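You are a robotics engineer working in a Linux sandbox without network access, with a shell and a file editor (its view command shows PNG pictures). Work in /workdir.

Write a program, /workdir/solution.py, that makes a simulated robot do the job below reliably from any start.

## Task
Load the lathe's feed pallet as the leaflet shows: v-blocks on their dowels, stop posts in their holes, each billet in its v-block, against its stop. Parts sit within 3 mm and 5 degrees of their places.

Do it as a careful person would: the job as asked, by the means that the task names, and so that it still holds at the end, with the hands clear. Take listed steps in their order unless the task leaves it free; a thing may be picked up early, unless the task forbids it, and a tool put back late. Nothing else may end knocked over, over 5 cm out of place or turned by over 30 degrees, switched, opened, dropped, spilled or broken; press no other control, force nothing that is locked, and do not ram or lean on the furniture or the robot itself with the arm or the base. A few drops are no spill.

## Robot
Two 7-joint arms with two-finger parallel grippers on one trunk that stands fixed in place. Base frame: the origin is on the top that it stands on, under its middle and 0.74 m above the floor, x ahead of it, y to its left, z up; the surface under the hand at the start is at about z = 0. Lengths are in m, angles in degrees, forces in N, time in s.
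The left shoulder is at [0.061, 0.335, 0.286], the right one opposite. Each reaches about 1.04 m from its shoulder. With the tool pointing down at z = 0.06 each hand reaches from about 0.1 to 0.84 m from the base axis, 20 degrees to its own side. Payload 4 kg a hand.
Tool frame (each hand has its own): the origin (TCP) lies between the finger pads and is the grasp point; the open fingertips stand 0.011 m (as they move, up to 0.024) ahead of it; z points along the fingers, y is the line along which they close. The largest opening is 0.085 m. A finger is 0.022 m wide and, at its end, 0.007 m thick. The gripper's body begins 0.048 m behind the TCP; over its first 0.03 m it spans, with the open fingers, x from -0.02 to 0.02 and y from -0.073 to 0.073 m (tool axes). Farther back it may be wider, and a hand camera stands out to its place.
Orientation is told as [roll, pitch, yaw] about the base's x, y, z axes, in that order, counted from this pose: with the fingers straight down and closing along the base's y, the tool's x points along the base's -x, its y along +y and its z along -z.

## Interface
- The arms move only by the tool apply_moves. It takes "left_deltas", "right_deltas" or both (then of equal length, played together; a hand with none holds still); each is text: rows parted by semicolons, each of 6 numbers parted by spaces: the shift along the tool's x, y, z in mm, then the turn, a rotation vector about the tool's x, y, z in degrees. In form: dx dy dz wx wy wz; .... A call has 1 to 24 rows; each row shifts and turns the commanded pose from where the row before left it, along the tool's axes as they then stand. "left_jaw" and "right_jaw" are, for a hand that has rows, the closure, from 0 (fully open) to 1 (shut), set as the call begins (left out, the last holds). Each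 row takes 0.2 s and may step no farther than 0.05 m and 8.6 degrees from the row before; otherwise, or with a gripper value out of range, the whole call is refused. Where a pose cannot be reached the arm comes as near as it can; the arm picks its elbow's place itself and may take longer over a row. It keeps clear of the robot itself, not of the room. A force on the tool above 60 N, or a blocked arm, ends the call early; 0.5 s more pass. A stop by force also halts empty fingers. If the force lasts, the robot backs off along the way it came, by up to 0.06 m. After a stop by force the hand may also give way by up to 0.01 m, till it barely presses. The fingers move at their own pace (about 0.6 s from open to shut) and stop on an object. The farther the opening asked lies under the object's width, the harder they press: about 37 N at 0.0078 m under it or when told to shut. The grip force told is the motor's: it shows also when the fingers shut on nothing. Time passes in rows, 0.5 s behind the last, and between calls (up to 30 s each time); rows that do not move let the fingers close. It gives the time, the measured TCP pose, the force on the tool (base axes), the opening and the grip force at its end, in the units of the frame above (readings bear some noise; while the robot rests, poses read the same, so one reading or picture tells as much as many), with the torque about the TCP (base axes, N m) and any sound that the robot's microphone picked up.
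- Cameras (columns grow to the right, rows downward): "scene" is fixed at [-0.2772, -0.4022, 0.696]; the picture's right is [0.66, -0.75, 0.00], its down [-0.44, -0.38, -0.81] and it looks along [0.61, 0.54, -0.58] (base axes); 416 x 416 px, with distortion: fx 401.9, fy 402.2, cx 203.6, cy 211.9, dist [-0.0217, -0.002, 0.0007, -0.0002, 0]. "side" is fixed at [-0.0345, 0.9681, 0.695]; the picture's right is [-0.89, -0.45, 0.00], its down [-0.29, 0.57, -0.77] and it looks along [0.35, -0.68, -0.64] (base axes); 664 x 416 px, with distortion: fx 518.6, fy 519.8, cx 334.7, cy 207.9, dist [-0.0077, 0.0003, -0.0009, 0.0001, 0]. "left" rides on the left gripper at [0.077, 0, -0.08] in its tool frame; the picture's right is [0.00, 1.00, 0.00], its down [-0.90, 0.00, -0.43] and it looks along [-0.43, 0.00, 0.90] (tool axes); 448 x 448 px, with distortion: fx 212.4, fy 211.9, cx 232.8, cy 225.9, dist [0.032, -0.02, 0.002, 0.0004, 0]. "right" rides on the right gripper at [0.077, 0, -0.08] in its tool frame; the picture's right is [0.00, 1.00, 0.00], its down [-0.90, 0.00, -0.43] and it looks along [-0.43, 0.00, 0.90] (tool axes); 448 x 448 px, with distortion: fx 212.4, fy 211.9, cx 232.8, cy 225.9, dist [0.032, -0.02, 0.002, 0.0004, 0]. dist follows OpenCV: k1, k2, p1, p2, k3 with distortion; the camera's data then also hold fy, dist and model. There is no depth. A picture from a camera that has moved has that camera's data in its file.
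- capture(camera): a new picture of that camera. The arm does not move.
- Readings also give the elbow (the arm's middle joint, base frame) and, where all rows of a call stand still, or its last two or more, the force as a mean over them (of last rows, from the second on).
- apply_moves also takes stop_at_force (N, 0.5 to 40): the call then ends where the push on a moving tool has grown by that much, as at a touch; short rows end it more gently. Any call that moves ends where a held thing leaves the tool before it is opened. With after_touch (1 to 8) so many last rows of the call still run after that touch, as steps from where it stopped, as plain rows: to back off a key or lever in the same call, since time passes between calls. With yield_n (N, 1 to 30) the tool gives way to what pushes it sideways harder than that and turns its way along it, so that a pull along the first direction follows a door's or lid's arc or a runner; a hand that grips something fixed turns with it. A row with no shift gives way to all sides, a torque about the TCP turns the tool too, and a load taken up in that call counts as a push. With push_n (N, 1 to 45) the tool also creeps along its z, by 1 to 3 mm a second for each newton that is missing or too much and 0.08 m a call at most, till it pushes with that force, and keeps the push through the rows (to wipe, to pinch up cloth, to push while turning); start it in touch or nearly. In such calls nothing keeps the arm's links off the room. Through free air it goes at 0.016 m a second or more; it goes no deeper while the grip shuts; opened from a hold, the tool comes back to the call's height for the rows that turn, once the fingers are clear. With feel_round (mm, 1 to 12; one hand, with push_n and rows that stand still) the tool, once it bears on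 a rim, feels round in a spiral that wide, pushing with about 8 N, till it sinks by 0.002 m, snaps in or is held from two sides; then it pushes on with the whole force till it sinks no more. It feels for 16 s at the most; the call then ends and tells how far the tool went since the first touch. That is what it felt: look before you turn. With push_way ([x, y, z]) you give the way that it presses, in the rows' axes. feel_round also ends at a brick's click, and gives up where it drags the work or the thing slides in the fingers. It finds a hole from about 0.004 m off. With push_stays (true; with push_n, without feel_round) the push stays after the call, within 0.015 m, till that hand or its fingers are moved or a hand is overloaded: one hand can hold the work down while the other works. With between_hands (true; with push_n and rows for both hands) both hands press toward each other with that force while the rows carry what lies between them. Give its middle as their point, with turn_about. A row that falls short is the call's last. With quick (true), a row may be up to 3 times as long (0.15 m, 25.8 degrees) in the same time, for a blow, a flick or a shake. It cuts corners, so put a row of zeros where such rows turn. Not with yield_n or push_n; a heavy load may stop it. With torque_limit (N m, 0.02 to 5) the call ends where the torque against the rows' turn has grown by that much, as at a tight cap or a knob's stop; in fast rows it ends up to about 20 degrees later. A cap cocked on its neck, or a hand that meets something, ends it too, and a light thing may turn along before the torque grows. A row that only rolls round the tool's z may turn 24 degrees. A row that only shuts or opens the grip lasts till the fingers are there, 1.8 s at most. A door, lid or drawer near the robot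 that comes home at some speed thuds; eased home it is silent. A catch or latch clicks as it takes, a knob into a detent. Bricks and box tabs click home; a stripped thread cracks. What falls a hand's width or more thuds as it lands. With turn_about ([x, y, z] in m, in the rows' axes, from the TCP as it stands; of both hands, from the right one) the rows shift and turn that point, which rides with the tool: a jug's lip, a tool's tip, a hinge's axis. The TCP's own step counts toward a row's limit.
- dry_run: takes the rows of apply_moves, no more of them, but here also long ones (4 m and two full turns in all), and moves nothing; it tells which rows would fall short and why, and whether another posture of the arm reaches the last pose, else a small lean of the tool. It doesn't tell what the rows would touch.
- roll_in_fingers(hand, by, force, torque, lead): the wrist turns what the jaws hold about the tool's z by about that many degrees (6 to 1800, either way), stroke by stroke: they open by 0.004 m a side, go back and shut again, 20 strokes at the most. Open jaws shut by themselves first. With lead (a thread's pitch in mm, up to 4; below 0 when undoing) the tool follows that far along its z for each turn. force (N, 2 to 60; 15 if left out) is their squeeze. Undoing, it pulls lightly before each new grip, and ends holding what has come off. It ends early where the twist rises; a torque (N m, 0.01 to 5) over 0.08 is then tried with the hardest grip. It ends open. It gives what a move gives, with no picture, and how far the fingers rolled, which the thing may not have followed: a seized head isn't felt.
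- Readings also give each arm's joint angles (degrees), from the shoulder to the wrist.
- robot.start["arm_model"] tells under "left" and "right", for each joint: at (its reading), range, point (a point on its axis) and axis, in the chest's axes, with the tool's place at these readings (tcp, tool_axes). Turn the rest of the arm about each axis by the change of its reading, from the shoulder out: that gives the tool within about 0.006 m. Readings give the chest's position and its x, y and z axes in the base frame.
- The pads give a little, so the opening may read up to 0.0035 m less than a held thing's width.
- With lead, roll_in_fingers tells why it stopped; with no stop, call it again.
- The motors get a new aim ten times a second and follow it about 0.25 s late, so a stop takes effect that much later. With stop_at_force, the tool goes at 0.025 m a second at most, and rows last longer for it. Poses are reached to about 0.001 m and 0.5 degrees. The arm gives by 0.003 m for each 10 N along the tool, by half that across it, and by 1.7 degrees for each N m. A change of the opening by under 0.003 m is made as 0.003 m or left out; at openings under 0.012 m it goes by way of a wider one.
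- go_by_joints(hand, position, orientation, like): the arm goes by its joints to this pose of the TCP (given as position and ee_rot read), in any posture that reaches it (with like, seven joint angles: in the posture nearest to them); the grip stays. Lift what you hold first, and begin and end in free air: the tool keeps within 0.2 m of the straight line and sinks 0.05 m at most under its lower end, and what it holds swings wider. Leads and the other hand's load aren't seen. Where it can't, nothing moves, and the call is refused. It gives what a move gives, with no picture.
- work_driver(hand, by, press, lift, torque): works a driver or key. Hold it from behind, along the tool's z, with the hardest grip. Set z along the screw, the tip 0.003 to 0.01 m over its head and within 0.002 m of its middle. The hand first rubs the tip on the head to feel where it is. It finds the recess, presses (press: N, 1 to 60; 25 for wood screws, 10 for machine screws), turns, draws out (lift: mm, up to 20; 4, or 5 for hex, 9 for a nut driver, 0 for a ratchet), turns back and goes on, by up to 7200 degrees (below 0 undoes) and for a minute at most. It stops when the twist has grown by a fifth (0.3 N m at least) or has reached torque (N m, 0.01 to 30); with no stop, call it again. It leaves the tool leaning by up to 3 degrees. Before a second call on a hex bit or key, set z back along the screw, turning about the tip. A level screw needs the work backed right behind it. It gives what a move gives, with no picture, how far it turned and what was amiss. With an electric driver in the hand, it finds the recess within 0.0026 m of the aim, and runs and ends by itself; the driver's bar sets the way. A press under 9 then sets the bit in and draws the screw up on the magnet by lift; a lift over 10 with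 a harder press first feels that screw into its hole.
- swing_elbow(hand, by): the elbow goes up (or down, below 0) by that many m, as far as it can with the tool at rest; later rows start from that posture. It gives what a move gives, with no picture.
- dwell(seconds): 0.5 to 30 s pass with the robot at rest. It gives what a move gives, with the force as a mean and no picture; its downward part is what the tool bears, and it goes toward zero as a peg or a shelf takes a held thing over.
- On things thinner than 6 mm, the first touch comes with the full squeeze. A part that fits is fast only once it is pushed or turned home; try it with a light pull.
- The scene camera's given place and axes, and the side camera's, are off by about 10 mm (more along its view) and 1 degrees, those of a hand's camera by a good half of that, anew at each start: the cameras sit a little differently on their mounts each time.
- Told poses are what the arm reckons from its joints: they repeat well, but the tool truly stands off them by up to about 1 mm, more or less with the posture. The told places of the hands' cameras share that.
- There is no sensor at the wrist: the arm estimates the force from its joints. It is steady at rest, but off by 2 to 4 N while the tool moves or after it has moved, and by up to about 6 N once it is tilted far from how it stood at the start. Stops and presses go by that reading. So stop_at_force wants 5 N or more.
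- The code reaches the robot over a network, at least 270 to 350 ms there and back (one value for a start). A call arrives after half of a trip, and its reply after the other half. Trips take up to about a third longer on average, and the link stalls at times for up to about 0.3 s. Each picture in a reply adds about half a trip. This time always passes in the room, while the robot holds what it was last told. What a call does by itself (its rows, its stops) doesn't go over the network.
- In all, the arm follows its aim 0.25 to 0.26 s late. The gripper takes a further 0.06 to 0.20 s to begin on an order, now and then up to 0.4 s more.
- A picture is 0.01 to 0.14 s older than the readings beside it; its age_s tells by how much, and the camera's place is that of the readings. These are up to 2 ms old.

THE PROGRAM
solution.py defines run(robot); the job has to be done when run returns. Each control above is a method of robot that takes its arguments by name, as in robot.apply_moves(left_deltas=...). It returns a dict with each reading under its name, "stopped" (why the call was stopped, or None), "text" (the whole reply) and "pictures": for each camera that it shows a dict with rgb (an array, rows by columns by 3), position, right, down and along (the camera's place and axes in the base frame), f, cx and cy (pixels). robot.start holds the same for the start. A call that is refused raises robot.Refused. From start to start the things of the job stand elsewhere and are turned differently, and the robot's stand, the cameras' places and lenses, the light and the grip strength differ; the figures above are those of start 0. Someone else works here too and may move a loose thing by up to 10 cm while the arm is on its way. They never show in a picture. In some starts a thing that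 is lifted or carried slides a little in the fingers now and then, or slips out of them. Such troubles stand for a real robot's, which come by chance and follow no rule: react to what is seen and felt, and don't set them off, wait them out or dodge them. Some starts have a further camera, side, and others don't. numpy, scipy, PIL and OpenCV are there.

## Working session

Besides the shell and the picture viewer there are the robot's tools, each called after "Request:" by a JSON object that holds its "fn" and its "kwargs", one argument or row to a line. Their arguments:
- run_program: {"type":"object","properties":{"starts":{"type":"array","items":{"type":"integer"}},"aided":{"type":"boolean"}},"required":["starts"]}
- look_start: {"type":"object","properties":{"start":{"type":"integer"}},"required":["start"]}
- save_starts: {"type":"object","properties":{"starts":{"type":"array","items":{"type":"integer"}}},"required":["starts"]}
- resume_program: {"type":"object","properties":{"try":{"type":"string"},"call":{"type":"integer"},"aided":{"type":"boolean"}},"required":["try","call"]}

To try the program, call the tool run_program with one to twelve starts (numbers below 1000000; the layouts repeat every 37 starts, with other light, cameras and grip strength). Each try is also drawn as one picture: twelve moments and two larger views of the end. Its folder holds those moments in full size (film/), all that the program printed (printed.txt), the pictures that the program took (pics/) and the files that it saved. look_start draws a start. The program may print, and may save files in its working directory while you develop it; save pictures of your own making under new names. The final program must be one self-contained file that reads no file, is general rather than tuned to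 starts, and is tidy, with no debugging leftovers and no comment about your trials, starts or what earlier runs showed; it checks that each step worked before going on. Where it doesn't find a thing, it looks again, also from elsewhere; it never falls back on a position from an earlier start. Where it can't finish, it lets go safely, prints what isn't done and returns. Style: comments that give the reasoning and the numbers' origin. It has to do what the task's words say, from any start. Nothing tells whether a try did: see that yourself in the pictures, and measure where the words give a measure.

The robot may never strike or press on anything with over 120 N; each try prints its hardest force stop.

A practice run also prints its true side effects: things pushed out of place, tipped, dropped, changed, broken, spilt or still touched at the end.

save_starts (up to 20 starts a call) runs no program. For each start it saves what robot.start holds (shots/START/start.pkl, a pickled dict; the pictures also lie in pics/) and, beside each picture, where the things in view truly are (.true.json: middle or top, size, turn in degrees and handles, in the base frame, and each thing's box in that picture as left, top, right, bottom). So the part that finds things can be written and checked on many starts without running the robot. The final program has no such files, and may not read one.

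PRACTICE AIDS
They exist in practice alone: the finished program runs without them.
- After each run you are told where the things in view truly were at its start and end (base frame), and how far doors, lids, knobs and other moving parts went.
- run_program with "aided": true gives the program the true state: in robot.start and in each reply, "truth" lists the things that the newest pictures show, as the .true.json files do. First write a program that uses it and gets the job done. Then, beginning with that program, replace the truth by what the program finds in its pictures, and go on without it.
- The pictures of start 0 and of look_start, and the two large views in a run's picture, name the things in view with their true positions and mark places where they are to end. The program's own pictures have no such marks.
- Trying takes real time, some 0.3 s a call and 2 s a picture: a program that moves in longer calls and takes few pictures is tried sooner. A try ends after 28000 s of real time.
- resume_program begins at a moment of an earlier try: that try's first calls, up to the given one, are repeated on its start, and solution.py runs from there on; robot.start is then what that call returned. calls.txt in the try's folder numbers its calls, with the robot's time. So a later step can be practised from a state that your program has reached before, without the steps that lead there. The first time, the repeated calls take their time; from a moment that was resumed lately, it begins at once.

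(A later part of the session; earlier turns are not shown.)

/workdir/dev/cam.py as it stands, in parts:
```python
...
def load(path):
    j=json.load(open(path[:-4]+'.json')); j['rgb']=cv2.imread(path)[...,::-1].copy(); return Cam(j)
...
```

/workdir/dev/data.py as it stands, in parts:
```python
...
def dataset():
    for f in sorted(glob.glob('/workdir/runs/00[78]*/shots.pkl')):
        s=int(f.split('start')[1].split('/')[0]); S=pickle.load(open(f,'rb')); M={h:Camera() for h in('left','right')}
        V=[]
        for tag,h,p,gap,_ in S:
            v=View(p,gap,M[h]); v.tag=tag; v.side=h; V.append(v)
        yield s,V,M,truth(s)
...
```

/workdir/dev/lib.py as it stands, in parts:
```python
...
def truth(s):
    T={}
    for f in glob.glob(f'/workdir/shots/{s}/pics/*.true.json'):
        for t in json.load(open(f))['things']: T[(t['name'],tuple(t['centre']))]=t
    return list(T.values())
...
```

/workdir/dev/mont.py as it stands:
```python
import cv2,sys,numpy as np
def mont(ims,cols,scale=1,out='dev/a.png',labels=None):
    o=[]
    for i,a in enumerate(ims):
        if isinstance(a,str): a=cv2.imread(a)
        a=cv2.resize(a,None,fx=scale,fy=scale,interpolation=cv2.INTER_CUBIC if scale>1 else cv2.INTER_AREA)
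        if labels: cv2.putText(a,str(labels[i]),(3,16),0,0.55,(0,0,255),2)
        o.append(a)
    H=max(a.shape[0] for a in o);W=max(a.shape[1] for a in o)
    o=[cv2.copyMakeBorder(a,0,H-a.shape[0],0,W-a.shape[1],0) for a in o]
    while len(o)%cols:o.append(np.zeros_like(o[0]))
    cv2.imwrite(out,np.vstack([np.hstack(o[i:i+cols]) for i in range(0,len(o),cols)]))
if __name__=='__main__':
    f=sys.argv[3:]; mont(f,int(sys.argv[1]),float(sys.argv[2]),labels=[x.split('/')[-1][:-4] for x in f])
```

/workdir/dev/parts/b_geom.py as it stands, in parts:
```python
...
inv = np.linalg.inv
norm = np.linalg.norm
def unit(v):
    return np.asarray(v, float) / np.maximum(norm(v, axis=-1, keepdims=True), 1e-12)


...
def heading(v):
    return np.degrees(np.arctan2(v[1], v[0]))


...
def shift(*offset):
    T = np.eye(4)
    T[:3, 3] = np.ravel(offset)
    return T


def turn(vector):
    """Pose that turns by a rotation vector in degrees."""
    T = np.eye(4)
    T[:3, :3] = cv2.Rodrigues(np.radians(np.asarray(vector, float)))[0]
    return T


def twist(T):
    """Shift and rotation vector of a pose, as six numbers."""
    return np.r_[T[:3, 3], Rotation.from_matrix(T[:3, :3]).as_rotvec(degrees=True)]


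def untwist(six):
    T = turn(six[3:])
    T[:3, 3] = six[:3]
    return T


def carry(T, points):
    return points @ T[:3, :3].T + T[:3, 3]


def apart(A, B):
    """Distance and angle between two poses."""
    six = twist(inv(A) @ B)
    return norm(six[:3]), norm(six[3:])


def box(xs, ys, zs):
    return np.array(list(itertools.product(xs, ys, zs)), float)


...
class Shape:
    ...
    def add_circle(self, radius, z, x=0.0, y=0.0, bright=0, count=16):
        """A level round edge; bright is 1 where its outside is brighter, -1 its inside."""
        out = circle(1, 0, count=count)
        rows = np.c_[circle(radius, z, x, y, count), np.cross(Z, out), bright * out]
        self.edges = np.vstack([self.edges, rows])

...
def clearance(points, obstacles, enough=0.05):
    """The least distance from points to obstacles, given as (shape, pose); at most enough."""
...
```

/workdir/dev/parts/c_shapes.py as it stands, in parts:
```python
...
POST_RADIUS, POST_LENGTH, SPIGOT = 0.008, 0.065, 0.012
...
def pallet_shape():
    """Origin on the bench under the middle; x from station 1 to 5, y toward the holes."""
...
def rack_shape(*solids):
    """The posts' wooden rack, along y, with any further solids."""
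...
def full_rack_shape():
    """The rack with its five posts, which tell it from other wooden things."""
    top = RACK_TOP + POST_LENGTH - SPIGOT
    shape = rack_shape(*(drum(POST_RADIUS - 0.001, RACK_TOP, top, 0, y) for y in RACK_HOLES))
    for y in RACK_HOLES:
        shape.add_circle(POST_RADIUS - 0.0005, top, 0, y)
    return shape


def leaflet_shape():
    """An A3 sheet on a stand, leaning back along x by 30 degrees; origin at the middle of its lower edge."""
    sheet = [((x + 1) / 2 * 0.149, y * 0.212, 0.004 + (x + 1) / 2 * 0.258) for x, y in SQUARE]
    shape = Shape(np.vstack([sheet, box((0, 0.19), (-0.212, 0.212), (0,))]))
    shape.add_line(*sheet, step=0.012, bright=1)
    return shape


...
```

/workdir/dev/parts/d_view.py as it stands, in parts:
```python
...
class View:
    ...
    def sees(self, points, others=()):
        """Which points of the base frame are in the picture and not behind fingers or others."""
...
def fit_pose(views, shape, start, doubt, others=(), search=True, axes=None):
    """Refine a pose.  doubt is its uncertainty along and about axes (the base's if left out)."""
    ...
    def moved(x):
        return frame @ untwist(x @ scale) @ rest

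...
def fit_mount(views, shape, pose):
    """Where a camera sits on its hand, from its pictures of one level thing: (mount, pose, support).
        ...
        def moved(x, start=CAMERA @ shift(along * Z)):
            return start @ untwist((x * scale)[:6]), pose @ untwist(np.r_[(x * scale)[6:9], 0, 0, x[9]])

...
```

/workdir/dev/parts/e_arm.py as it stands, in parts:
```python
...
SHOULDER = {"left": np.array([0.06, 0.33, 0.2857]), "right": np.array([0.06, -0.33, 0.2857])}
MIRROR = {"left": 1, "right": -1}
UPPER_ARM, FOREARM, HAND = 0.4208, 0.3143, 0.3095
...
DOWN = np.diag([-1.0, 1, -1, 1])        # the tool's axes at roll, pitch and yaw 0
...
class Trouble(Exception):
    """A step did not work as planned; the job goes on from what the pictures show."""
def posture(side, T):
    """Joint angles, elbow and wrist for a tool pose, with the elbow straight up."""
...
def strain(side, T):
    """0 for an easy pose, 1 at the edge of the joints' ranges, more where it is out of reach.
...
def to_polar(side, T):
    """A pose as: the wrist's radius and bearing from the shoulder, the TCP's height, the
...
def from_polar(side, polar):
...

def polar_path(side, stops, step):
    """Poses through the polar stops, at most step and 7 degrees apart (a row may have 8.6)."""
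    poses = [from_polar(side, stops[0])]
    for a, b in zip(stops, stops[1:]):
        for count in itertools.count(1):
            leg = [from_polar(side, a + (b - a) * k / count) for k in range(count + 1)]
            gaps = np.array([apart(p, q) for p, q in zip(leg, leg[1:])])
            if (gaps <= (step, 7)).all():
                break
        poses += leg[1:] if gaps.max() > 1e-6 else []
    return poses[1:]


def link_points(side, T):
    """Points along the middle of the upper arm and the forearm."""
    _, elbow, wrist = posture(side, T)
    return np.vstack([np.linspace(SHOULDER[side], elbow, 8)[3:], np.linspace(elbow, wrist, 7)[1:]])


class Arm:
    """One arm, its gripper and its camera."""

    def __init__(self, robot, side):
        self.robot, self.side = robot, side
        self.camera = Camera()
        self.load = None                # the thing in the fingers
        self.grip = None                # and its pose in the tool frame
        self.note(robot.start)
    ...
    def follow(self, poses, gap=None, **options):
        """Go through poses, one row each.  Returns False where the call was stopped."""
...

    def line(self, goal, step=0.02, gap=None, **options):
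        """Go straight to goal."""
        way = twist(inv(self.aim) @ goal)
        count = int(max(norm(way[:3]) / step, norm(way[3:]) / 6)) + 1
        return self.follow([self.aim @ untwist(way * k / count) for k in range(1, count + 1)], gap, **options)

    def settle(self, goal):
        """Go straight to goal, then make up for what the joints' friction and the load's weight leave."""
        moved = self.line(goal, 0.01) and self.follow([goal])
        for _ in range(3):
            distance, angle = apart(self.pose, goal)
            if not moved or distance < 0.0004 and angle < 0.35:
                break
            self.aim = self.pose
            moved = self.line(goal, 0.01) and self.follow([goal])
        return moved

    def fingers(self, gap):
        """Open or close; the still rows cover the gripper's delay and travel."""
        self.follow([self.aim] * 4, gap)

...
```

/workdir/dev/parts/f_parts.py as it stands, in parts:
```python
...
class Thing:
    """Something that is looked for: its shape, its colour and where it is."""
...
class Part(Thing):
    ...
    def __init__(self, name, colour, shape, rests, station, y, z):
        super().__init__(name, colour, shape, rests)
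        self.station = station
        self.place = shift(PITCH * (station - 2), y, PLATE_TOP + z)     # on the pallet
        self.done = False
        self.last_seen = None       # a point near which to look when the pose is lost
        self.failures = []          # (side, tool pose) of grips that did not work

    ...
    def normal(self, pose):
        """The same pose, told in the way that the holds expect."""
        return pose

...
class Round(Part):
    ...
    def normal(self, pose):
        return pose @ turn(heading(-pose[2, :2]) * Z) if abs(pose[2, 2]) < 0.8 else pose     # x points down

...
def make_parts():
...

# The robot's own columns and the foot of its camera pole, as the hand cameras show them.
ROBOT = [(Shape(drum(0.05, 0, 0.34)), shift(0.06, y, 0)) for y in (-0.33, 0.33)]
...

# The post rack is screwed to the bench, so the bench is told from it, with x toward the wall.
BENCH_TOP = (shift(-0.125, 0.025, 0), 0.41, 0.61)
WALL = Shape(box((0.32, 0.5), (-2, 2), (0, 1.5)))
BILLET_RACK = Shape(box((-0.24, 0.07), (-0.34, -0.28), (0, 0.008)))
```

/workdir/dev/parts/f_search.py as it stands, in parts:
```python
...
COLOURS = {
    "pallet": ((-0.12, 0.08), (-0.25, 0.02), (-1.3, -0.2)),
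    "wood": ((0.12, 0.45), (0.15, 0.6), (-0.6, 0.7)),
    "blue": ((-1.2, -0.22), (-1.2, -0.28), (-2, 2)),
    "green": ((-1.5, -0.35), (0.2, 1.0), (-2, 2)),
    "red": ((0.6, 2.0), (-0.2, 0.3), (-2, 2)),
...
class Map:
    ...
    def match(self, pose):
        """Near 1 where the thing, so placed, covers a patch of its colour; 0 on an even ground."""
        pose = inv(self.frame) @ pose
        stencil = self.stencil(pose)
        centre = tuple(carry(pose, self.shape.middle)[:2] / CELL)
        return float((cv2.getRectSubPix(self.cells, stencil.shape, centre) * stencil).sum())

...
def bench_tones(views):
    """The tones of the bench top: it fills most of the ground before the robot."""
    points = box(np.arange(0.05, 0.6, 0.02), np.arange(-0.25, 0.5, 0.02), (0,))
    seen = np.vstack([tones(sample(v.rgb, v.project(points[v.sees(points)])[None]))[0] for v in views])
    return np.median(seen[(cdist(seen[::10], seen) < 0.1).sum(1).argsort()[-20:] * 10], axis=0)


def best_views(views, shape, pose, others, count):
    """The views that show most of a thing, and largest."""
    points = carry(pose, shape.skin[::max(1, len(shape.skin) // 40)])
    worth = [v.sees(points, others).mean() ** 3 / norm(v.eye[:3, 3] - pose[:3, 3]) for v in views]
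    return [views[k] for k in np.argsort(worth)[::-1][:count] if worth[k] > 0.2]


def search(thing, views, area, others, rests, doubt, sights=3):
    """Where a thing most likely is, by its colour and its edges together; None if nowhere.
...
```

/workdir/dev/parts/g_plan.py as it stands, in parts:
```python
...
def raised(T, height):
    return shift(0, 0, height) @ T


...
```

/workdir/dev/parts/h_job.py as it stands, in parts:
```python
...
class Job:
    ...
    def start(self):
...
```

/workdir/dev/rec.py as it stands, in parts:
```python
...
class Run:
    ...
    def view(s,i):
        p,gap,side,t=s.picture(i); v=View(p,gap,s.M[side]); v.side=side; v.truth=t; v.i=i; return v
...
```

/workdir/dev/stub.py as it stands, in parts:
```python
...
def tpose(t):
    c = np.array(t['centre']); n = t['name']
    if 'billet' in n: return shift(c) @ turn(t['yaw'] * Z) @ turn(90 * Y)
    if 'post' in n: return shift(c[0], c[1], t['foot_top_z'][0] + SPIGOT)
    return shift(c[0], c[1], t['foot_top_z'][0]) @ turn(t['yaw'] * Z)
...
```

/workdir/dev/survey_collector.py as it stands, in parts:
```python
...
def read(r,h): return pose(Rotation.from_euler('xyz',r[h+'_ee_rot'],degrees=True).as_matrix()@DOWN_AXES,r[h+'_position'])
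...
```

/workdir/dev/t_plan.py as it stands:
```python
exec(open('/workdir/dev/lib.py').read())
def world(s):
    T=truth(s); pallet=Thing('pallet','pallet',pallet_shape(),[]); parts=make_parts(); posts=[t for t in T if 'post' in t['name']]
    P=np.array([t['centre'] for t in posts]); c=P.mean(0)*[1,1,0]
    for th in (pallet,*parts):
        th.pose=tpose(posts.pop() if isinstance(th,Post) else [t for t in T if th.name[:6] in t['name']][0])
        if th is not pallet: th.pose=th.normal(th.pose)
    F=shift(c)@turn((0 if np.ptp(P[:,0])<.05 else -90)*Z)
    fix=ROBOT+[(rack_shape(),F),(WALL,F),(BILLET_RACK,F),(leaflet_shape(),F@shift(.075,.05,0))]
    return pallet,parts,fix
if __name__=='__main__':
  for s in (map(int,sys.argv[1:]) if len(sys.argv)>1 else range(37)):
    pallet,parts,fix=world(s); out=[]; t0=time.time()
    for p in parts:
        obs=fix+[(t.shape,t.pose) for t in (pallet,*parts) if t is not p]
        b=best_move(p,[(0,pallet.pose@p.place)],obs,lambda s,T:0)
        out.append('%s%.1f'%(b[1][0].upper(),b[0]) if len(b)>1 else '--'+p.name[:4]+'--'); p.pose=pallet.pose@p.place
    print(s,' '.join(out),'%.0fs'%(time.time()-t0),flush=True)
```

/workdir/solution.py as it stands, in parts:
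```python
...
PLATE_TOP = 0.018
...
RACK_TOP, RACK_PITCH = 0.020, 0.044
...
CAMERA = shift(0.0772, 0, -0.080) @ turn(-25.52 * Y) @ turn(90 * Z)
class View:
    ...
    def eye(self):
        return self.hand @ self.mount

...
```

```bash
cd /workdir && python3 - <<'EOF'
import re
p='dev/parts/e_arm.py'; s=open(p).read()
old=s[s.index('def link_points'):s.index('class Arm:')]
new='''def link_points(side, T):
    """Points along the middle of the upper arm and the forearm.

    The arm picks its elbow's place itself: between straight up and swung
    outward, the farther the higher the last joint reads, by 40 degrees at most.
    """
    angles, elbow, wrist = posture(side, T)
    shoulder = SHOULDER[side]
    swing = -MIRROR[side] * np.clip(12 + 0.2 * angles[6], 0, 40) * unit(wrist - shoulder)
    elbows = (elbow, shoulder + carry(turn(swing), elbow - shoulder))
    return np.vstack([np.r_[np.linspace(shoulder, e, 8)[4:], np.linspace(e, wrist, 7)[1:]] for e in elbows])


'''
open(p,'w').write(s.replace(old,new))
EOF
python3 /tmp/rt.py | sed -n 8p; ls shots/8/pics; python3 - <<'EOF'
import sys; sys.path.insert(0,'/workdir/dev')
from mont import mont
import glob
fs=[]
for s in (8,24,30,21,31,5):
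    g=glob.glob(f'/workdir/shots/{s}/pics/*side.png') or glob.glob(f'/workdir/shots/{s}/pics/*scene.png')
    fs.append(g[0])
mont(fs,3,1,labels=(8,24,30,21,31,5))
EOF
```

```text
False
000_left.json
000_left.png
000_left.true.json
000_right.json
000_right.png
000_right.true.json
000_scene.json
000_scene.png
000_scene.true.json
000_side.json
000_side.png
000_side.true.json
```

View /workdir/dev/a.png

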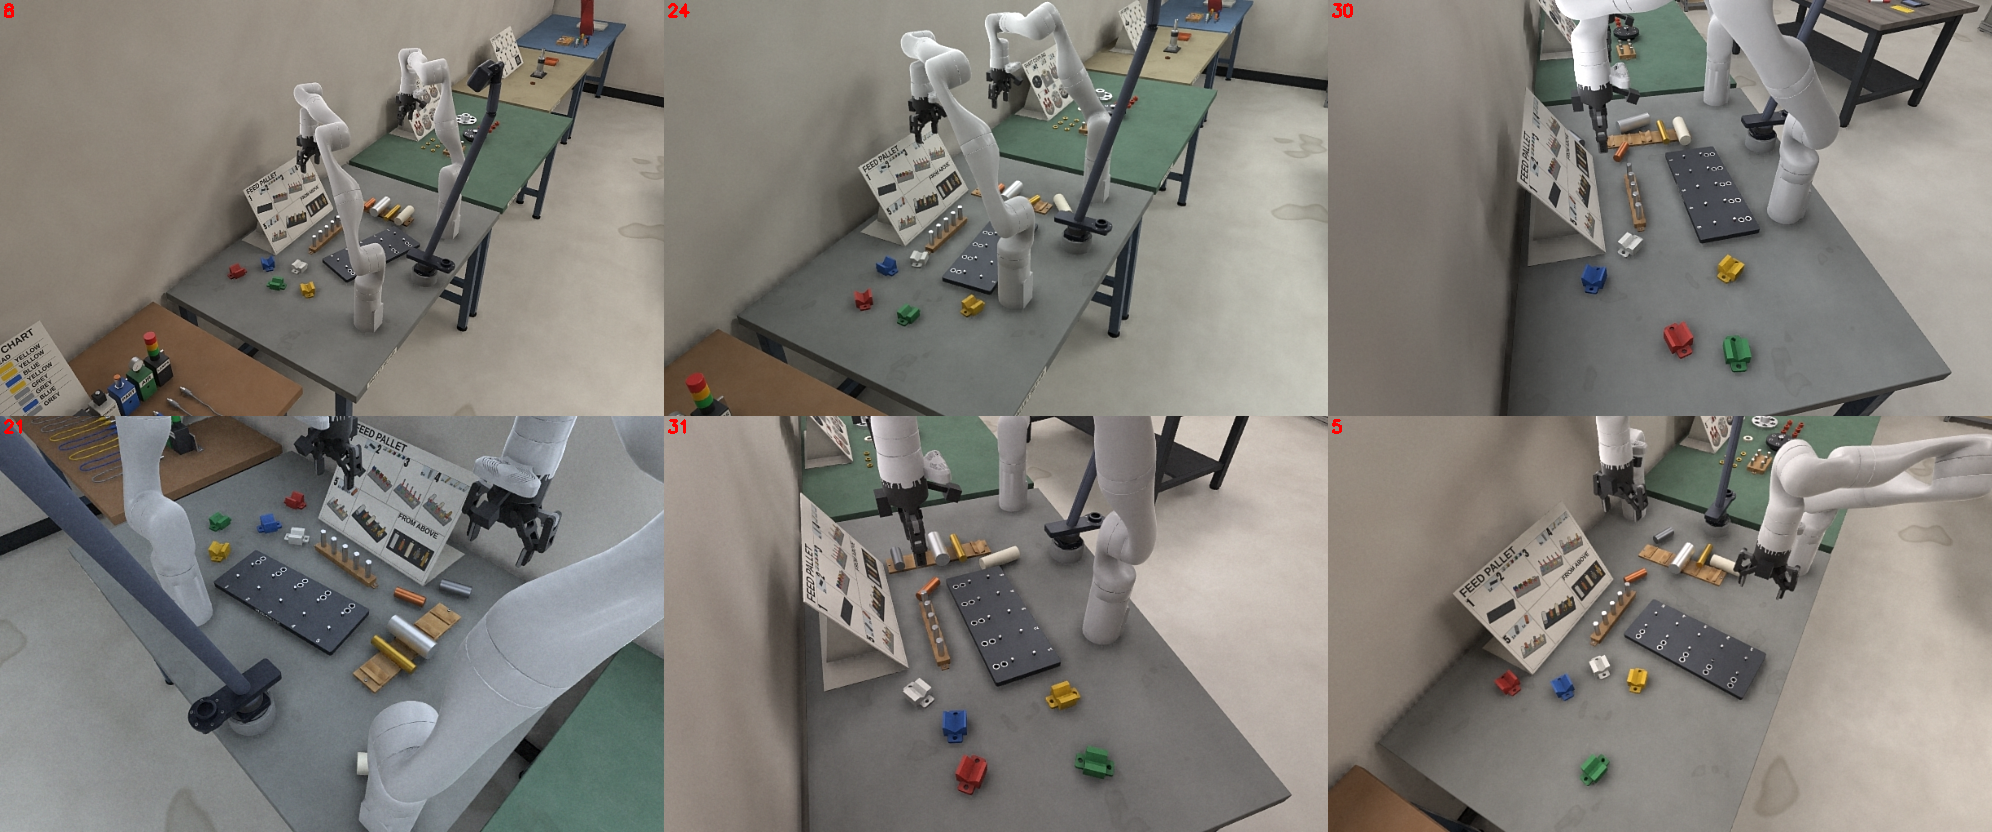

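```bash
cd /workdir && sed -n '/^def run/,$p' dev/survey_collector.py; cat dev/mkcal.py; python3 - <<'EOF'
exec(open('/workdir/dev/lib.py').read())
np.set_printoptions(suppress=True,precision=2,linewidth=150)
def tool(p,yaw,tilt): 
    T=turn(yaw*Z)@turn(-tilt*Y)@DOWN; T[:3,3]=p; return T
for side,s in MIRROR.items():
    for p,y,t in (([.40,s*.29,.40],s*20,0),([.40,s*.29,.40],s*100,-10),([.32,s*.22,.38],s*180,-10),([.42,s*.12,.36],s*250,-15)):
        T=tool(p,y,t); print(side,to_polar(side,T),strain(side,T),(T@CAMERA)[:3,2])
for s in range(37):
    S=pickle.load(open(f'/workdir/shots/{s}/start.pkl','rb'))
    if s%4==1: print(s,S['left_position'],S['left_ee_rot'],S['left_joint angles'],S['right_position'],S['right_joint angles'])
EOF
```

```text
def run(robot):
    A={h:Arm(robot,h) for h in('left','right')}
    P=[t for t in robot.start['truth'] if t['name']=='pallet plate'][0]['centre']
    for h,a in A.items():
        s=SG[h]; T=a.aim.copy(); T[:3,3]=[0.40,s*0.27,0.40]
        D=a.aim[:3,:3].T@(T[:3,3]-a.aim[:3,3])*1e3/8
        a.last=robot.apply_moves(**{h+'_deltas':';'.join(['%.2f %.2f %.2f 0 0 0'%tuple(D)]*8)}); a.aim=T
        a.joints(tool([0.40,s*0.29,0.40],s*20))
    for h,a in A.items():
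        s=SG[h]
        for p,yaw,tilt in(([0.40,s*0.29,0.40],s*20,0),([0.40,s*0.29,0.40],s*100,-10),([0.32,s*0.22,0.38],s*180,-10),([0.42,s*0.12,0.36],s*250,-15)):
            a.go(tool(p,yaw,tilt)); a.snap('survey')
        a.go(tool([0.36,s*0.30,0.42],s*180))
    for h,a in A.items():
        s=SG[h]; c=np.array([max(P[0],0.3),P[1]-(0.05 if h=='right' or P[0]<0.35 else 0),0.018]); az=np.degrees(np.arctan2(*(c-SH[h])[1::-1]))
        a.go(tool([c[0]+0.03,c[1]-0.03,0.3],az+180))
        for rel,z in((180,0.2),(290,0.13),(180,0.10),(70,0.13)):
            a.go(tool([c[0],c[1],z],az+rel)); a.snap('calib')
        a.go(tool([c[0]+0.03,c[1]-0.03,0.3],az+180))
        a.go(tool([0.36,s*0.30,0.42],s*180))
    pickle.dump(A['left'].shots+A['right'].shots,open('shots.pkl','wb'))
    print('\n'*3+' '*3000)
exec(open('/workdir/dev/data.py').read())
out={}; rng=np.random.default_rng(0)
for s,V,M,T in dataset():
    P=[tpose(t) for t in T if 'pallet' in t['name']][0]; r=[]
    for h in M:
        vs=[v for v in V if v.side==h and v.tag=='calib']; t0=time.time()
        m,P2,sup=fit_mount(vs,pallet_shape(),P@untwist(rng.normal(size=6)*[.004,.004,0,0,0,.7])); M[h].mount=m
        r.append('%s %.2f %s P%s %.0fs'%(h[0],sup,(twist(inv(CAMERA)@m)*[1e3,1e3,1e3,1,1,1]).round(1),(twist(inv(P)@P2)[[0,1,5]]*[1e3,1e3,1]).round(1),time.time()-t0))
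    out[s]={h:M[h].mount for h in M}; print(s,*r,flush=True)
pickle.dump(out,open('/workdir/dev/cal.pkl','wb'))
left [ 0.34 -6.71  0.4   0.   -0.   26.71] 0.5542473694619108 [ 0.4   0.15 -0.9 ]
left [ 0.33  2.24  0.4  -9.91 -1.35 97.76] 0 [-0.05  0.26 -0.96]
left [  0.23 -28.07   0.38   4.71  -8.82 208.07] 0 [-0.27  0.   -0.96]
left [  0.44 -40.62   0.36  14.04   5.28 290.62] 0 [-0.06 -0.17 -0.98]
right [  0.34   6.71   0.4    0.    -0.   333.29] 0.5542473694619108 [ 0.4  -0.15 -0.9 ]
right [  0.33  -2.24   0.4    9.91  -1.35 262.24] 0 [-0.05 -0.26 -0.96]
right [  0.23  28.07   0.38  -4.71  -8.82 151.93] 0 [-0.27 -0.   -0.96]
right [  0.44  40.62   0.36 -14.04   5.28  69.38] 0 [-0.06  0.17 -0.98]
1 [0.3716, -0.0581, 0.2694] [0.0, 0.0, 0.0] [53.9, 27.3, 4.6, 77.5, -2.2, 75.2, 130.7] [0.3572, -0.4773, 0.3356] [-1.8, 2.7, 26.4, 98.7, -1.3, 78.8, -151.7]
5 [0.4643, 0.2825, 0.2532] [0.0, 0.0, 0.0] [135.6, -51.8, 81.4, 98.9, 50.9, 91.2, 122.1] [0.4441, -0.1194, 0.3239] [3.3, 21.8, -37.5, 81.1, 13.2, 81.5, 139.2]
9 [0.5413, 0.0457, 0.3425] [0.0, 0.0, 0.0] [21.5, 37.4, -21.7, 49.3, 13.0, 95.2, 142.2] [0.5314, -0.4422, 0.2454] [17.0, 32.4, 50.6, 84.5, -25.3, 75.1, -144.2]
13 [0.5379, 0.0777, 0.3185] [0.0, 0.0, 0.0] [13.3, 35.6, -30.2, 59.0, 17.0, 89.3, 141.1] [0.3744, -0.2668, 0.3183] [120.7, -32.6, 74.4, 103.9, 31.4, 86.4, 128.8]
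17 [0.4377, 0.1411, 0.2517] [0.0, 0.0, 0.1] [1.3, 22.4, -35.3, 93.7, 13.7, 68.3, 140.3] [0.4929, -0.2285, 0.2799] [-25.0, 33.0, -63.7, 85.5, 29.8, 79.9, 139.8]
21 [0.4176, 0.1923, 0.2924] [-0.1, 0.1, 0.1] [-9.2, 15.2, -38.4, 95.3, 9.6, 73.0, 148.9] [0.4072, -0.215, 0.3449] [-34.9, 19.7, -72.6, 90.0, 18.9, 84.1, 141.4]
25 [0.4122, 0.2036, 0.2945] [0.0, 0.0, 0.1] [-25.8, 19.5, -60.9, 96.1, 17.6, 74.8, 141.6] [0.4722, -0.2693, 0.3022] [-37.8, 36.2, -80.3, 87.6, 35.7, 86.2, 137.0]
29 [0.3668, 0.084, 0.3384] [0.0, 0.0, 0.0] [24.6, 12.3, -17.6, 87.4, 3.8, 80.9, 137.5] [0.4832, -0.2483, 0.2838] [-30.6, 33.3, -68.7, 87.4, 31.1, 80.8, 140.0]
33 [0.4423, 0.1266, 0.3183] [-0.1, 0.0, 0.1] [-1.4, 22.6, -43.5, 82.7, 15.4, 80.8, 137.6] [0.4667, -0.2778, 0.3116] [-40.0, 35.4, -81.8, 87.5, 35.1, 87.2, 138.3]
```

```bash
cd /workdir && git init -q . 2>/dev/null; cat > .gitignore <<'EOF'
runs/
shots/
start0/
*.png
*.pkl
EOF
git add -A >/dev/null 2>&1; git -c user.name=me -c user.email=me@x commit -qm "before h_job rewrite" 2>&1 | tail -1
python3 - <<'EOF'
p='/workdir/dev/parts/e_arm.py'; s=open(p).read()
old=s[s.index('    def line(self, goal'):s.index('    def fingers(self')]
new='''    def line(self, goal, step=0.02, gap=None, **options):
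        """Go straight to goal, and come to rest there."""
        way = twist(inv(self.aim) @ goal)
        count = int(max(norm(way[:3]) / step, norm(way[3:]) / 6)) + 1
        poses = [self.aim @ untwist(way * k / count) for k in range(1, count + 1)]
        return self.follow(poses + [goal], gap, **options)

    def reach(self, goal, within=0.01, gap=None):
        """Go straight to goal through free air, making up for the joints' friction and the load's weight."""
        for _ in range(4):
            if not self.line(goal, 0.012, gap):
                raise Trouble(f"the {self.side} hand was {self.stopped}")
            distance, angle = apart(self.pose, goal)
            if distance < within and angle < 900 * within:      # 0.4 degrees are as good as 0.45 mm
                return
            self.aim = self.pose
        if distance > 0.004:
            raise Trouble(f"the {self.side} hand fell short")

'''
s=s.replace(old,new)
old=s[s.index('def polar_path'):s.index('def polar_path')]
s=s.replace('def polar_path','''def pointing(side, point, height, spin):
    """A pose at a height that points the tool at a point of the bench, with the wrist within easy reach."""
    out = (point - SHOULDER[side])[:2]
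    radius = np.clip(norm(out), 0.32, 0.60)
    lean = np.degrees(np.arctan2(norm(out) - radius, height + HAND))
    return from_polar(side, (radius, heading(out), height, 0, -lean, spin))


def polar_path''',1)
open(p,'w').write(s)
EOF
cat > dev/parts/h_scene.py <<'EOF'
# ----------------------------------------------------------------- the scene

SURE = 0.5      # seen from near by, true fits have a support of 0.55 to 0.9, false ones under 0.4


class Scene:
    """Where everything is, as far as the pictures have shown it."""

    def __init__(self):
        self.pallet = Thing("pallet", "pallet", pallet_shape(), [(np.eye(4), (0, 180))])
        self.rack = Thing("post rack", "wood", full_rack_shape(), [(np.eye(4), (0,))])
        self.parts = make_parts()
        self.bench = (shift(0.35, 0, 0), 0.65, 0.75)    # all that is within reach, till the rack is found
        self.fixtures = list(ROBOT)
        self.backdrop = []                              # fixtures that hide no part

    def sights(self, *without):
        """What may hide a thing, or be mistaken for it."""
        return self.fixtures + [(thing.shape, thing.pose) for thing in (self.pallet, *self.parts)
                                if thing.pose is not None and thing not in without]

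    def obstacles(self, *without):
        return self.backdrop + self.sights(*without)

    def seat(self, part):
        return self.pallet.pose @ part.place

    def set_pallet(self, pose):
        for part in self.parts:
            if part.done:
                part.pose = pose @ inv(self.pallet.pose) @ part.pose
        self.pallet.pose = pose

    def find_fixtures(self, views):
        """Pallet and rack, roughly: until the cameras are calibrated, each is fitted to one view."""
        for thing in (self.pallet, self.rack):
            if thing.pose is None:
                doubt = (0.006, 0.006, 0.008, 0.5, 0.5, 2)
                pose = search(thing, views, self.bench, self.sights(), thing.rests, doubt, 1)[1]
                if pose is not None:
                    thing.pose = shift(*pose[:2, 3], 0) @ turn(heading(pose[:3, 0]) * Z)
        if self.pallet.pose is None or self.rack.pose is None:
            return False
        if carry(inv(self.rack.pose), self.pallet.pose[:3, 3])[0] > 0:      # the pallet lies before the rack
            self.rack.pose = self.rack.pose @ turn(180 * Z)
        self.furnish([self.rack.pose @ shift(0.065, y, 0) for y in (-0.03, 0.13)])
        return True

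    def furnish(self, leaflets):
        frame = self.rack.pose
        self.bench = (frame @ BENCH_TOP[0], *BENCH_TOP[1:])
        self.fixtures = ROBOT + [(RACK, frame)] + [(LEAFLET, pose) for pose in leaflets]
        self.backdrop = [(WALL, frame), (BILLET_RACK, frame)]

    def refine_fixtures(self, views):
        """The rack with its posts, and the leaflet, which stands some 0.09 behind it."""
        near = best_views(views, self.rack.shape, self.rack.pose, (), 4)
        frame = self.rack.pose = fit_pose(near, self.rack.shape, self.rack.pose, (0.006, 0.006, 0, 0, 0, 2))[0]
        for post, y in zip([part for part in self.parts if isinstance(part, Post)], RACK_HOLES):
            post.pose = frame @ shift(0, y, RACK_TOP)
        near = best_views(views, LEAFLET, frame @ shift(0.09, 0.05, 0), (), 6, 0)
        pose, support = max((fit_pose(near, LEAFLET, frame @ shift(0.09, y, 0), (0.015, 0.02, 0, 0, 0, 2), axes=frame)
                             for y in np.arange(-0.1, 0.16, 0.05)), key=lambda fit: fit[1])
        self.furnish([pose] if support > SURE else [T for shape, T in self.fixtures if shape is LEAFLET])

    def missing(self):
        """The parts whose place is not known, those with the most telling colours first."""
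        return sorted((part for part in self.parts if part.pose is None and not part.held),
                      key=lambda part: list(COLOURS).index(part.colour))

    def find(self, part, views, area, fallen=False):
        """Search an area for a part.  One that has fallen may lie any way up, and on the pallet."""
        if fallen:
            rests = [(raised(rest, level), yaws) for level in (0, PLATE_TOP) for rest, yaws in part.rests]
            doubt, others = (0.004, 0.004, 0.005, 8, 8, 10), self.sights(part, self.pallet)
        else:
            rests, doubt, others = part.rests[:1], part.doubt, self.sights(part)
        pose = search(part, views, area, others, rests, doubt)[1]
        part.pose = None if pose is None else part.normal(pose)
        return pose is not None

    def refit(self, part, views, doubt):
        """Measure a part again where it is thought to be.  Returns the support."""
        pose, support = fit_pose(views, part.shape, part.pose, doubt, self.sights(part))
        if support > SURE:
            part.pose = part.normal(pose)
        return support

    def lose(self, part):
        part.last_seen = carry(part.pose, part.shape.middle)
        part.pose, part.done = None, False

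    def check(self, part, views):
        """Measure a loose part again, and search round about if someone has moved it (by 0.1 at most)."""
        if self.refit(part, views, part.doubt) > SURE:
            return True
        self.lose(part)
        return self.find(part, views, (shift(*part.last_seen[:2], 0), 0.15, 0.15))

    def check_round(self, point, view, but):
        """Check the loose parts that lie near a point and in full view."""
        for part in self.parts:
            if part is not but and part.pose is not None and not part.done and norm(part.pose[:3, 3] - point) < 0.16:
                if view.sees(carry(part.pose, part.shape.skin), self.sights(part)).mean() > 0.8:
                    self.check(part, [view])

    def check_pallet(self, view, held=()):
        """Measure the pallet again, and search for it if it has been moved."""
        pallet, doubt = self.pallet, (0.003, 0.003, 0.001, 0, 0, 0.7)
        pose, support = fit_pose([view], pallet.shape, pallet.pose, doubt, [*self.sights(pallet), *held])
        if support > SURE:
            self.set_pallet(pose)
        return support > SURE

    def grid(self, step, margin):
        frame, *halves = self.bench
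        xs, ys = (np.linspace(margin - half, half - margin, round(2 * (half - margin) / step) + 1) for half in halves)
        return carry(frame, box(xs, ys, (0,)))

    def spare_seats(self, part):
        """(cost, pose) on free patches of the bench, where a part can be set down and taken anew."""
        obstacles = self.obstacles(part)

        def cost(point):
            room = clearance(point[None] + 0.004 * Z, obstacles, 0.13)
            reach = sorted(abs(norm((point - shoulder)[:2]) - 0.48) for shoulder in SHOULDER.values())
            return 60 * (0.13 - room) + 10 * reach[0] + 3 * reach[1]

        spots = []
        for point in sorted(self.grid(0.03, 0.10), key=cost):
            if len(spots) < 3 and all(norm(point - other) > 0.1 for other in spots):
                spots.append(point)
        return [(cost(spot) + 8 * (rank > 0), shift(spot) @ turn(yaw * Z) @ raised(rest, -low))
                for rank, (rest, _) in enumerate(part.rests[:2]) for low in [carry(rest, part.shape.corners)[:, 2].min()]
                for spot in spots for yaw in range(0, 360 if rank else 180, 45)]


EOF
python3 - <<'EOF'
p='/workdir/dev/parts/f_search.py'; s=open(p).read()
s=s.replace("def best_views(views, shape, pose, others, count):","def best_views(views, shape, pose, others, count, least=0.2):").replace("if worth[k] > 0.2]","if worth[k] > least]")
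open(p,'w').write(s)
p='/workdir/dev/parts/f_parts.py'; s=open(p).read()
s=s.replace("        self.done = False\n","        self.held = self.done = False\n").replace("# The robot's own columns","RACK, LEAFLET = rack_shape(), leaflet_shape()\n\n# The robot's own columns")
open(p,'w').write(s)
EOF
git mv dev/parts/h_job.py dev/old_job.py
cat > dev/t_scene.py <<'EOF'
exec(open('/workdir/dev/data.py').read())
only=[int(a) for a in sys.argv[1:]]
for s,V,M,T in dataset():
    if only and s not in only: continue
    t0=time.time(); S=Scene(); sv=[v for v in V if v.tag=='survey']
    for h in M: M[h].bench=bench_tones([v for v in sv if v.side==h])
    ok=S.find_fixtures(sv); out='%d %s'%(s,ok)
    P=[tpose(t) for t in T if 'pallet' in t['name']][0]
    Q=np.array([t['centre'] for t in T if 'post' in t['name']]); F=shift(Q.mean(0)*[1,1,0])@turn((0 if np.ptp(Q[:,0])<.05 else -90)*Z)
    e=lambda A,B:'None' if A is None else '%.0fmm/%.1f'%(apart(A,B)[0]*1e3,apart(A,B)[1])
    out+=' pal %s rack %s %.0fs|'%(e(S.pallet.pose,P),e(S.rack.pose,F),time.time()-t0)
    if ok:
        for h in M:
            m,pose,sup=fit_mount([v for v in V if v.side==h and v.tag=='calib'],S.pallet.shape,S.pallet.pose); M[h].mount=m; S.pallet.pose=pose; out+=' %.2f'%sup
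        S.refine_fixtures(V); L=[twist(inv(F)@T_)[[0,1,5]].round(3) for sh,T_ in S.fixtures if sh is LEAFLET]
        out+=' pal %s rack %s leaf %s %.0fs|'%(e(S.pallet.pose,P),e(S.rack.pose,F),L,time.time()-t0)
        for p in S.missing():
            S.find(p,V,S.bench); t=[t for t in T if t['name']==p.name][0]
            if p.pose is None: out+=' %s:NONE'%p.colour; continue
            err=norm(carry(p.pose,p.shape.middle)-t['centre'])*1e3; dy=abs((heading(p.pose[:3,0 if isinstance(p,Block) else 2])-t['yaw']+90)%180-90)
            if err>4 or dy>4: out+=' %s:E%.0f/Y%.0f'%(p.colour,err,dy)
    print(out,'%.0fs'%(time.time()-t0),flush=True)
EOF
export OMP_NUM_THREADS=1 OPENBLAS_NUM_THREADS=1; (timeout 560 python3 dev/t_scene.py 0 5 7 10 13 17 23 > /tmp/o1 2>&1 & timeout 560 python3 dev/t_scene.py 24 26 28 29 30 32 35 > /tmp/o2 2>&1; wait); cat /tmp/o1 /tmp/o2
```

```text
bash: line 78: git: command not found
Traceback (most recent call last):
  File "/workdir/dev/t_scene.py", line 15, in <module>
    S.refine_fixtures(V); L=[twist(inv(F)@T_)[[0,1,5]].round(3) for sh,T_ in S.fixtures if sh is LEAFLET]
    ~~~~~~~~~~~~~~~~~^^^
  File "/workdir/dev/parts/h_scene.py", line 62, in refine_fixtures
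    pose, support = max((fit_pose(near, LEAFLET, frame @ shift(0.09, y, 0), (0.015, 0.02, 0, 0, 0, 2), axes=frame)
                    ~~~^^^^^^^^^^^^^^^^^^^^^^^^^^^^^^^^^^^^^^^^^^^^^^^^^^^^^^^^^^^^^^^^^^^^^^^^^^^^^^^^^^^^^^^^^^^
  File "/workdir/dev/parts/h_scene.py", line 62, in <genexpr>
    pose, support = max((fit_pose(near, LEAFLET, frame @ shift(0.09, y, 0), (0.015, 0.02, 0, 0, 0, 2), axes=frame)
                         ~~~~~~~~^^^^^^^^^^^^^^^^^^^^^^^^^^^^^^^^^^^^^^^^^^^^^^^^^^^^^^^^^^^^^^^^^^^^^^^^^^^^^^^^^
  File "/workdir/dev/parts/d_view.py", line 204, in fit_pose
    x, support = fit_edges(views, shape, lambda x, v: back[v] @ moved(x), len(free), others, search)
                 ~~~~~~~~~^^^^^^^^^^^^^^^^^^^^^^^^^^^^^^^^^^^^^^^^^^^^^^^^^^^^^^^^^^^^^^^^^^^^^^^^^^
  File "/workdir/dev/parts/d_view.py", line 184, in fit_edges
    fits = [polish(np.zeros(count))]
            ~~~~~~^^^^^^^^^^^^^^^^^
  File "/workdir/dev/parts/d_view.py", line 167, in polish
    contrast, moves = measure(x, 3)
                      ~~~~~~~^^^^^^
  File "/workdir/dev/parts/d_view.py", line 156, in measure
    return np.vstack([p[0] for p in parts]), np.vstack([p[1] for p in parts]) / 0.01
           ~~~~~~~~~^^^^^^^^^^^^^^^^^^^^^^^
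ValueError: need at least one array to concatenate
24 True pal 6mm/0.4 rack 5mm/0.1 1s| 0.88 0.83 pal 1mm/0.3 rack 2mm/0.3 leaf [array([ 0.092, -0.09 ,  1.156])] 3s| aluminium:E4/Y0 9s
26 True pal 5mm/0.0 rack 638mm/90.1 1s| 0.87 0.87 pal 1mm/0.1 rack 644mm/90.2 leaf [array([3.0000e-03, 7.0300e-01, 9.0097e+01]), array([-0.157,  0.703, 90.097])] 3s| brass:NONE copper:NONE nylon:E504/Y76 aluminium:E607/Y90 steel:E841/Y13 8s
28 True pal 4mm/0.4 rack 6mm/0.3 1s| 0.86 0.86 pal 1mm/0.2 rack 1mm/0.3 leaf [array([0.1  , 0.026, 1.216])] 3s| copper:E7/Y2 10s
29 True pal 1mm/0.5 rack 0mm/0.0 1s| 0.88 0.86 pal 1mm/0.9 rack 1mm/0.0 leaf [array([0.073, 0.035, 3.585])] 3s| steel:E4/Y5 10s
30 False pal 12mm/0.4 rack None 1s| 1s
32 True pal 6mm/0.5 rack 681mm/89.1 1s| 0.86 0.86 pal 1mm/0.3 rack 687mm/89.2 leaf [array([-0.207,  0.702, 89.102]), array([-0.367,  0.705, 89.102])] 2s| brass:NONE copper:NONE nylon:NONE aluminium:E517/Y1 steel:NONE 8s
35 True pal 2mm/0.8 rack 5mm/0.6 1s| 0.84 0.86 pal 1mm/0.1 rack 2mm/0.5 leaf [array([ 0.109, -0.003, -0.316])] 3s| green:E4/Y1 red:E5/Y0 aluminium:E8/Y1 10sbash: git: command not found
```

```bash
cd /workdir && mv dev/parts/h_job.py dev/old_job.py; rm -f .gitignore; mkdir -p dev/bak; cat > /tmp/rk.py <<'EOF'
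exec(open('/workdir/dev/data.py').read())
np.set_printoptions(suppress=True,precision=2,linewidth=150); ims=[]
for s,V,M,T in dataset():
    S=Scene(); sv=[v for v in V if v.tag=='survey']
    for h in M: M[h].bench=bench_tones([v for v in sv if v.side==h])
    Q=np.array([t['centre'] for t in T if 'post' in t['name']]); F=shift(Q.mean(0)*[1,1,0])@turn((0 if np.ptp(Q[:,0])<.05 else -90)*Z)
    S.pallet.pose=[tpose(t) for t in T if 'pallet' in t['name']][0]
    g=Map(S.rack,sv,S.bench,0.012,S.sights()); g2=Map(S.rack,sv,S.bench,S.rack.shape.middle[2],S.sights())
    out='%d true match %.2f (at mid %.2f)'%(s,g.match(F),g2.match(F))
    for spot in g.spots(np.eye(4),4):
        near=best_views(sv,S.rack.shape,spot,S.sights(),1)
        if near:
            pose,sup=fit_pose(near,S.rack.shape,spot,(0.006, 0.006, 0.008, 0.5, 0.5, 2),S.sights()); out+=' | d%.0f m%.2f s%.2f'%(norm(pose[:3,3]-F[:3,3])*1e3,g.match(pose),sup)
    print(out)
EOF
python3 /tmp/rk.py
```

```text
10 true match 0.62 (at mid 0.52) | d3 m0.56 s0.78 | d681 m0.24 s0.67 | d684 m0.30 s0.66 | d86 m0.36 s0.53
5 true match 0.69 (at mid 0.57) | d6 m0.65 s0.88
0 true match 0.62 (at mid 0.52) | d6 m0.62 s0.86 | d330 m0.39 s0.41 | d294 m0.41 s0.31
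13 true match 0.62 (at mid 0.53) | d7 m0.56 s0.78 | d329 m0.43 s0.43 | d294 m0.42 s0.34
17 true match 0.66 (at mid 0.54) | d4 m0.68 s0.82 | d59 m0.47 s0.60
23 true match 0.71 (at mid 0.61) | d10 m0.65 s0.81
24 true match 0.63 (at mid 0.58) | d5 m0.60 s0.80
26 true match 0.61 (at mid 0.57) | d5 m0.61 s0.81 | d285 m0.23 s0.54 | d319 m0.32 s0.43
28 true match 0.64 (at mid 0.55) | d6 m0.63 s0.87 | d677 m0.12 s0.75 | d679 m0.22 s0.74 | d644 m0.10 s0.60
29 true match 0.64 (at mid 0.51) | d1 m0.64 s0.82
30 true match 0.50 (at mid 0.40) | d11 m0.39 s0.84 | d328 m0.36 s0.41
32 true match 0.65 (at mid 0.53) | d7 m0.64 s0.80 | d330 m0.35 s0.34 | d294 m0.39 s0.44
35 true match 0.66 (at mid 0.61) | d8 m0.64 s0.85
7 true match 0.61 (at mid 0.47) | d9 m0.60 s0.82
```

```bash
cd /workdir && python3 - <<'EOF'
exec(open('/workdir/dev/lib.py').read())
D=[]
for s in range(37):
    T=truth(s); Q=np.array([t['centre'] for t in T if 'post' in t['name']]); F=shift(Q.mean(0)*[1,1,0])@turn((0 if np.ptp(Q[:,0])<.05 else -90)*Z)
    P=[tpose(t) for t in T if 'pallet' in t['name']][0]; D.append(carry(inv(F),P[:3,3]))
D=np.array(D); print(D.min(0),D.max(0))
p='/workdir/dev/parts/c_shapes.py'; s=open(p).read()
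s=s.replace("""        shape.add_circle(POST_RADIUS - 0.0005, top, 0, y)
""","""        shape.add_circle(POST_RADIUS - 0.0005, top, 0, y)
    shape.middle[2] = 0.012     # the height at which its colour is looked for
""")
open(p,'w').write(s)
p='/workdir/dev/parts/h_scene.py'; s=open(p).read()
old=s[s.index("        for thing in (self.pallet, self.rack):"):s.index("        if carry(inv(self.rack.pose)")]
new='''        area = (shift(0.35, 0, 0), 0.65, 0.75)          # all that is within reach
        for thing in (self.pallet, self.rack):
            if thing.pose is None:
                doubt = (0.006, 0.006, 0.008, 0.5, 0.5, 2)
                pose = search(thing, views, area, self.sights(), thing.rests, doubt, 1)[1]
                if pose is None:
                    return False
                thing.pose = shift(*pose[:2, 3], 0) @ turn(heading(pose[:3, 0]) * Z)
            area = (thing.pose, 0.5, 0.5)               # farther off stand the racks of other benches
'''
s=s.replace(old,new).replace("        self.bench = (shift(0.35, 0, 0), 0.65, 0.75)    # all that is within reach, till the rack is found\n","        self.bench = None                               # its top, as an area\n")
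open(p,'w').write(s)
EOF
export OMP_NUM_THREADS=1 OPENBLAS_NUM_THREADS=1; (timeout 560 python3 dev/t_scene.py 0 5 7 10 13 17 23 > /tmp/o1 2>&1 & timeout 560 python3 dev/t_scene.py 24 26 28 29 30 32 35 > /tmp/o2 2>&1; wait); cat /tmp/o1 /tmp/o2
```

```text
[-0.268 -0.037  0.   ] [-0.134  0.024  0.   ]
10 True pal 3mm/0.2 rack 3mm/0.3 2s| 0.85 0.84 pal 1mm/0.4 rack 1mm/0.1 leaf [array([0.074, 0.102, 1.518])] 4s| brass:E5/Y0 11s
5 True pal 4mm/0.0 rack 5mm/0.2 1s| 0.86 0.84 pal 1mm/0.0 rack 1mm/0.2 leaf [array([ 0.09 ,  0.077, -0.439])] 3s| green:E5/Y1 aluminium:E9/Y0 10s
0 True pal 5mm/0.2 rack 6mm/0.1 1s| 0.88 0.84 pal 1mm/0.4 rack 1mm/0.3 leaf [array([0.095, 0.099, 0.704])] 4s| brass:E6/Y0 10s
13 True pal 4mm/0.7 rack 7mm/0.5 2s| 0.77 0.82 pal 1mm/0.6 rack 2mm/0.3 leaf [array([0.097, 0.071, 0.404])] 4s| aluminium:E5/Y0 steel:E4/Y2 11s
17 True pal 5mm/0.7 rack 3mm/0.6 2s| 0.87 0.87 pal 1mm/0.0 rack 1mm/0.5 leaf [array([ 0.108,  0.   , -0.826])] 4s| green:E4/Y1 red:E4/Y0 steel:E11/Y1 11s
23 True pal 3mm/0.1 rack 4mm/0.4 1s| 0.85 0.87 pal 1mm/0.3 rack 1mm/0.4 leaf [array([ 0.066,  0.058, -3.658])] 3s| copper:E4/Y0 11s
7 True pal 3mm/0.2 rack 4mm/0.2 1s| 0.89 0.88 pal 1mm/0.2 rack 1mm/0.2 leaf [array([ 0.107,  0.002, -0.017])] 3s| 11s
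24 True pal 6mm/0.4 rack 5mm/0.1 1s| 0.88 0.83 pal 1mm/0.3 rack 2mm/0.0 leaf [array([ 0.092, -0.09 ,  1.16 ])] 4s| aluminium:E5/Y0 11s
26 True pal 5mm/0.0 rack 4mm/0.2 1s| 0.87 0.87 pal 1mm/0.1 rack 1mm/0.0 leaf [array([ 0.108, -0.   ,  0.183])] 3s| 11s
28 True pal 4mm/0.4 rack 6mm/0.3 1s| 0.86 0.86 pal 1mm/0.2 rack 1mm/0.2 leaf [array([0.1  , 0.026, 1.209])] 3s| copper:E7/Y2 10s
29 True pal 1mm/0.5 rack 0mm/0.0 1s| 0.88 0.86 pal 1mm/0.9 rack 1mm/0.1 leaf [array([0.073, 0.035, 3.585])] 3s| steel:E4/Y5 10s
30 True pal 12mm/0.4 rack 10mm/0.5 2s| 0.83 0.80 pal 1mm/0.2 rack 1mm/0.1 leaf [array([ 0.103, -0.032,  0.716])] 5s| aluminium:E6/Y0 steel:E7/Y0 12s
32 True pal 6mm/0.5 rack 6mm/0.4 1s| 0.86 0.86 pal 1mm/0.3 rack 1mm/0.3 leaf [array([ 0.107, -0.002, -0.282])] 3s| aluminium:E7/Y0 10s
35 True pal 2mm/0.8 rack 5mm/0.5 1s| 0.84 0.86 pal 1mm/0.1 rack 2mm/0.4 leaf [array([ 0.109, -0.003, -0.315])] 3s| green:E4/Y1 red:E5/Y0 aluminium:E7/Y1 11s
```

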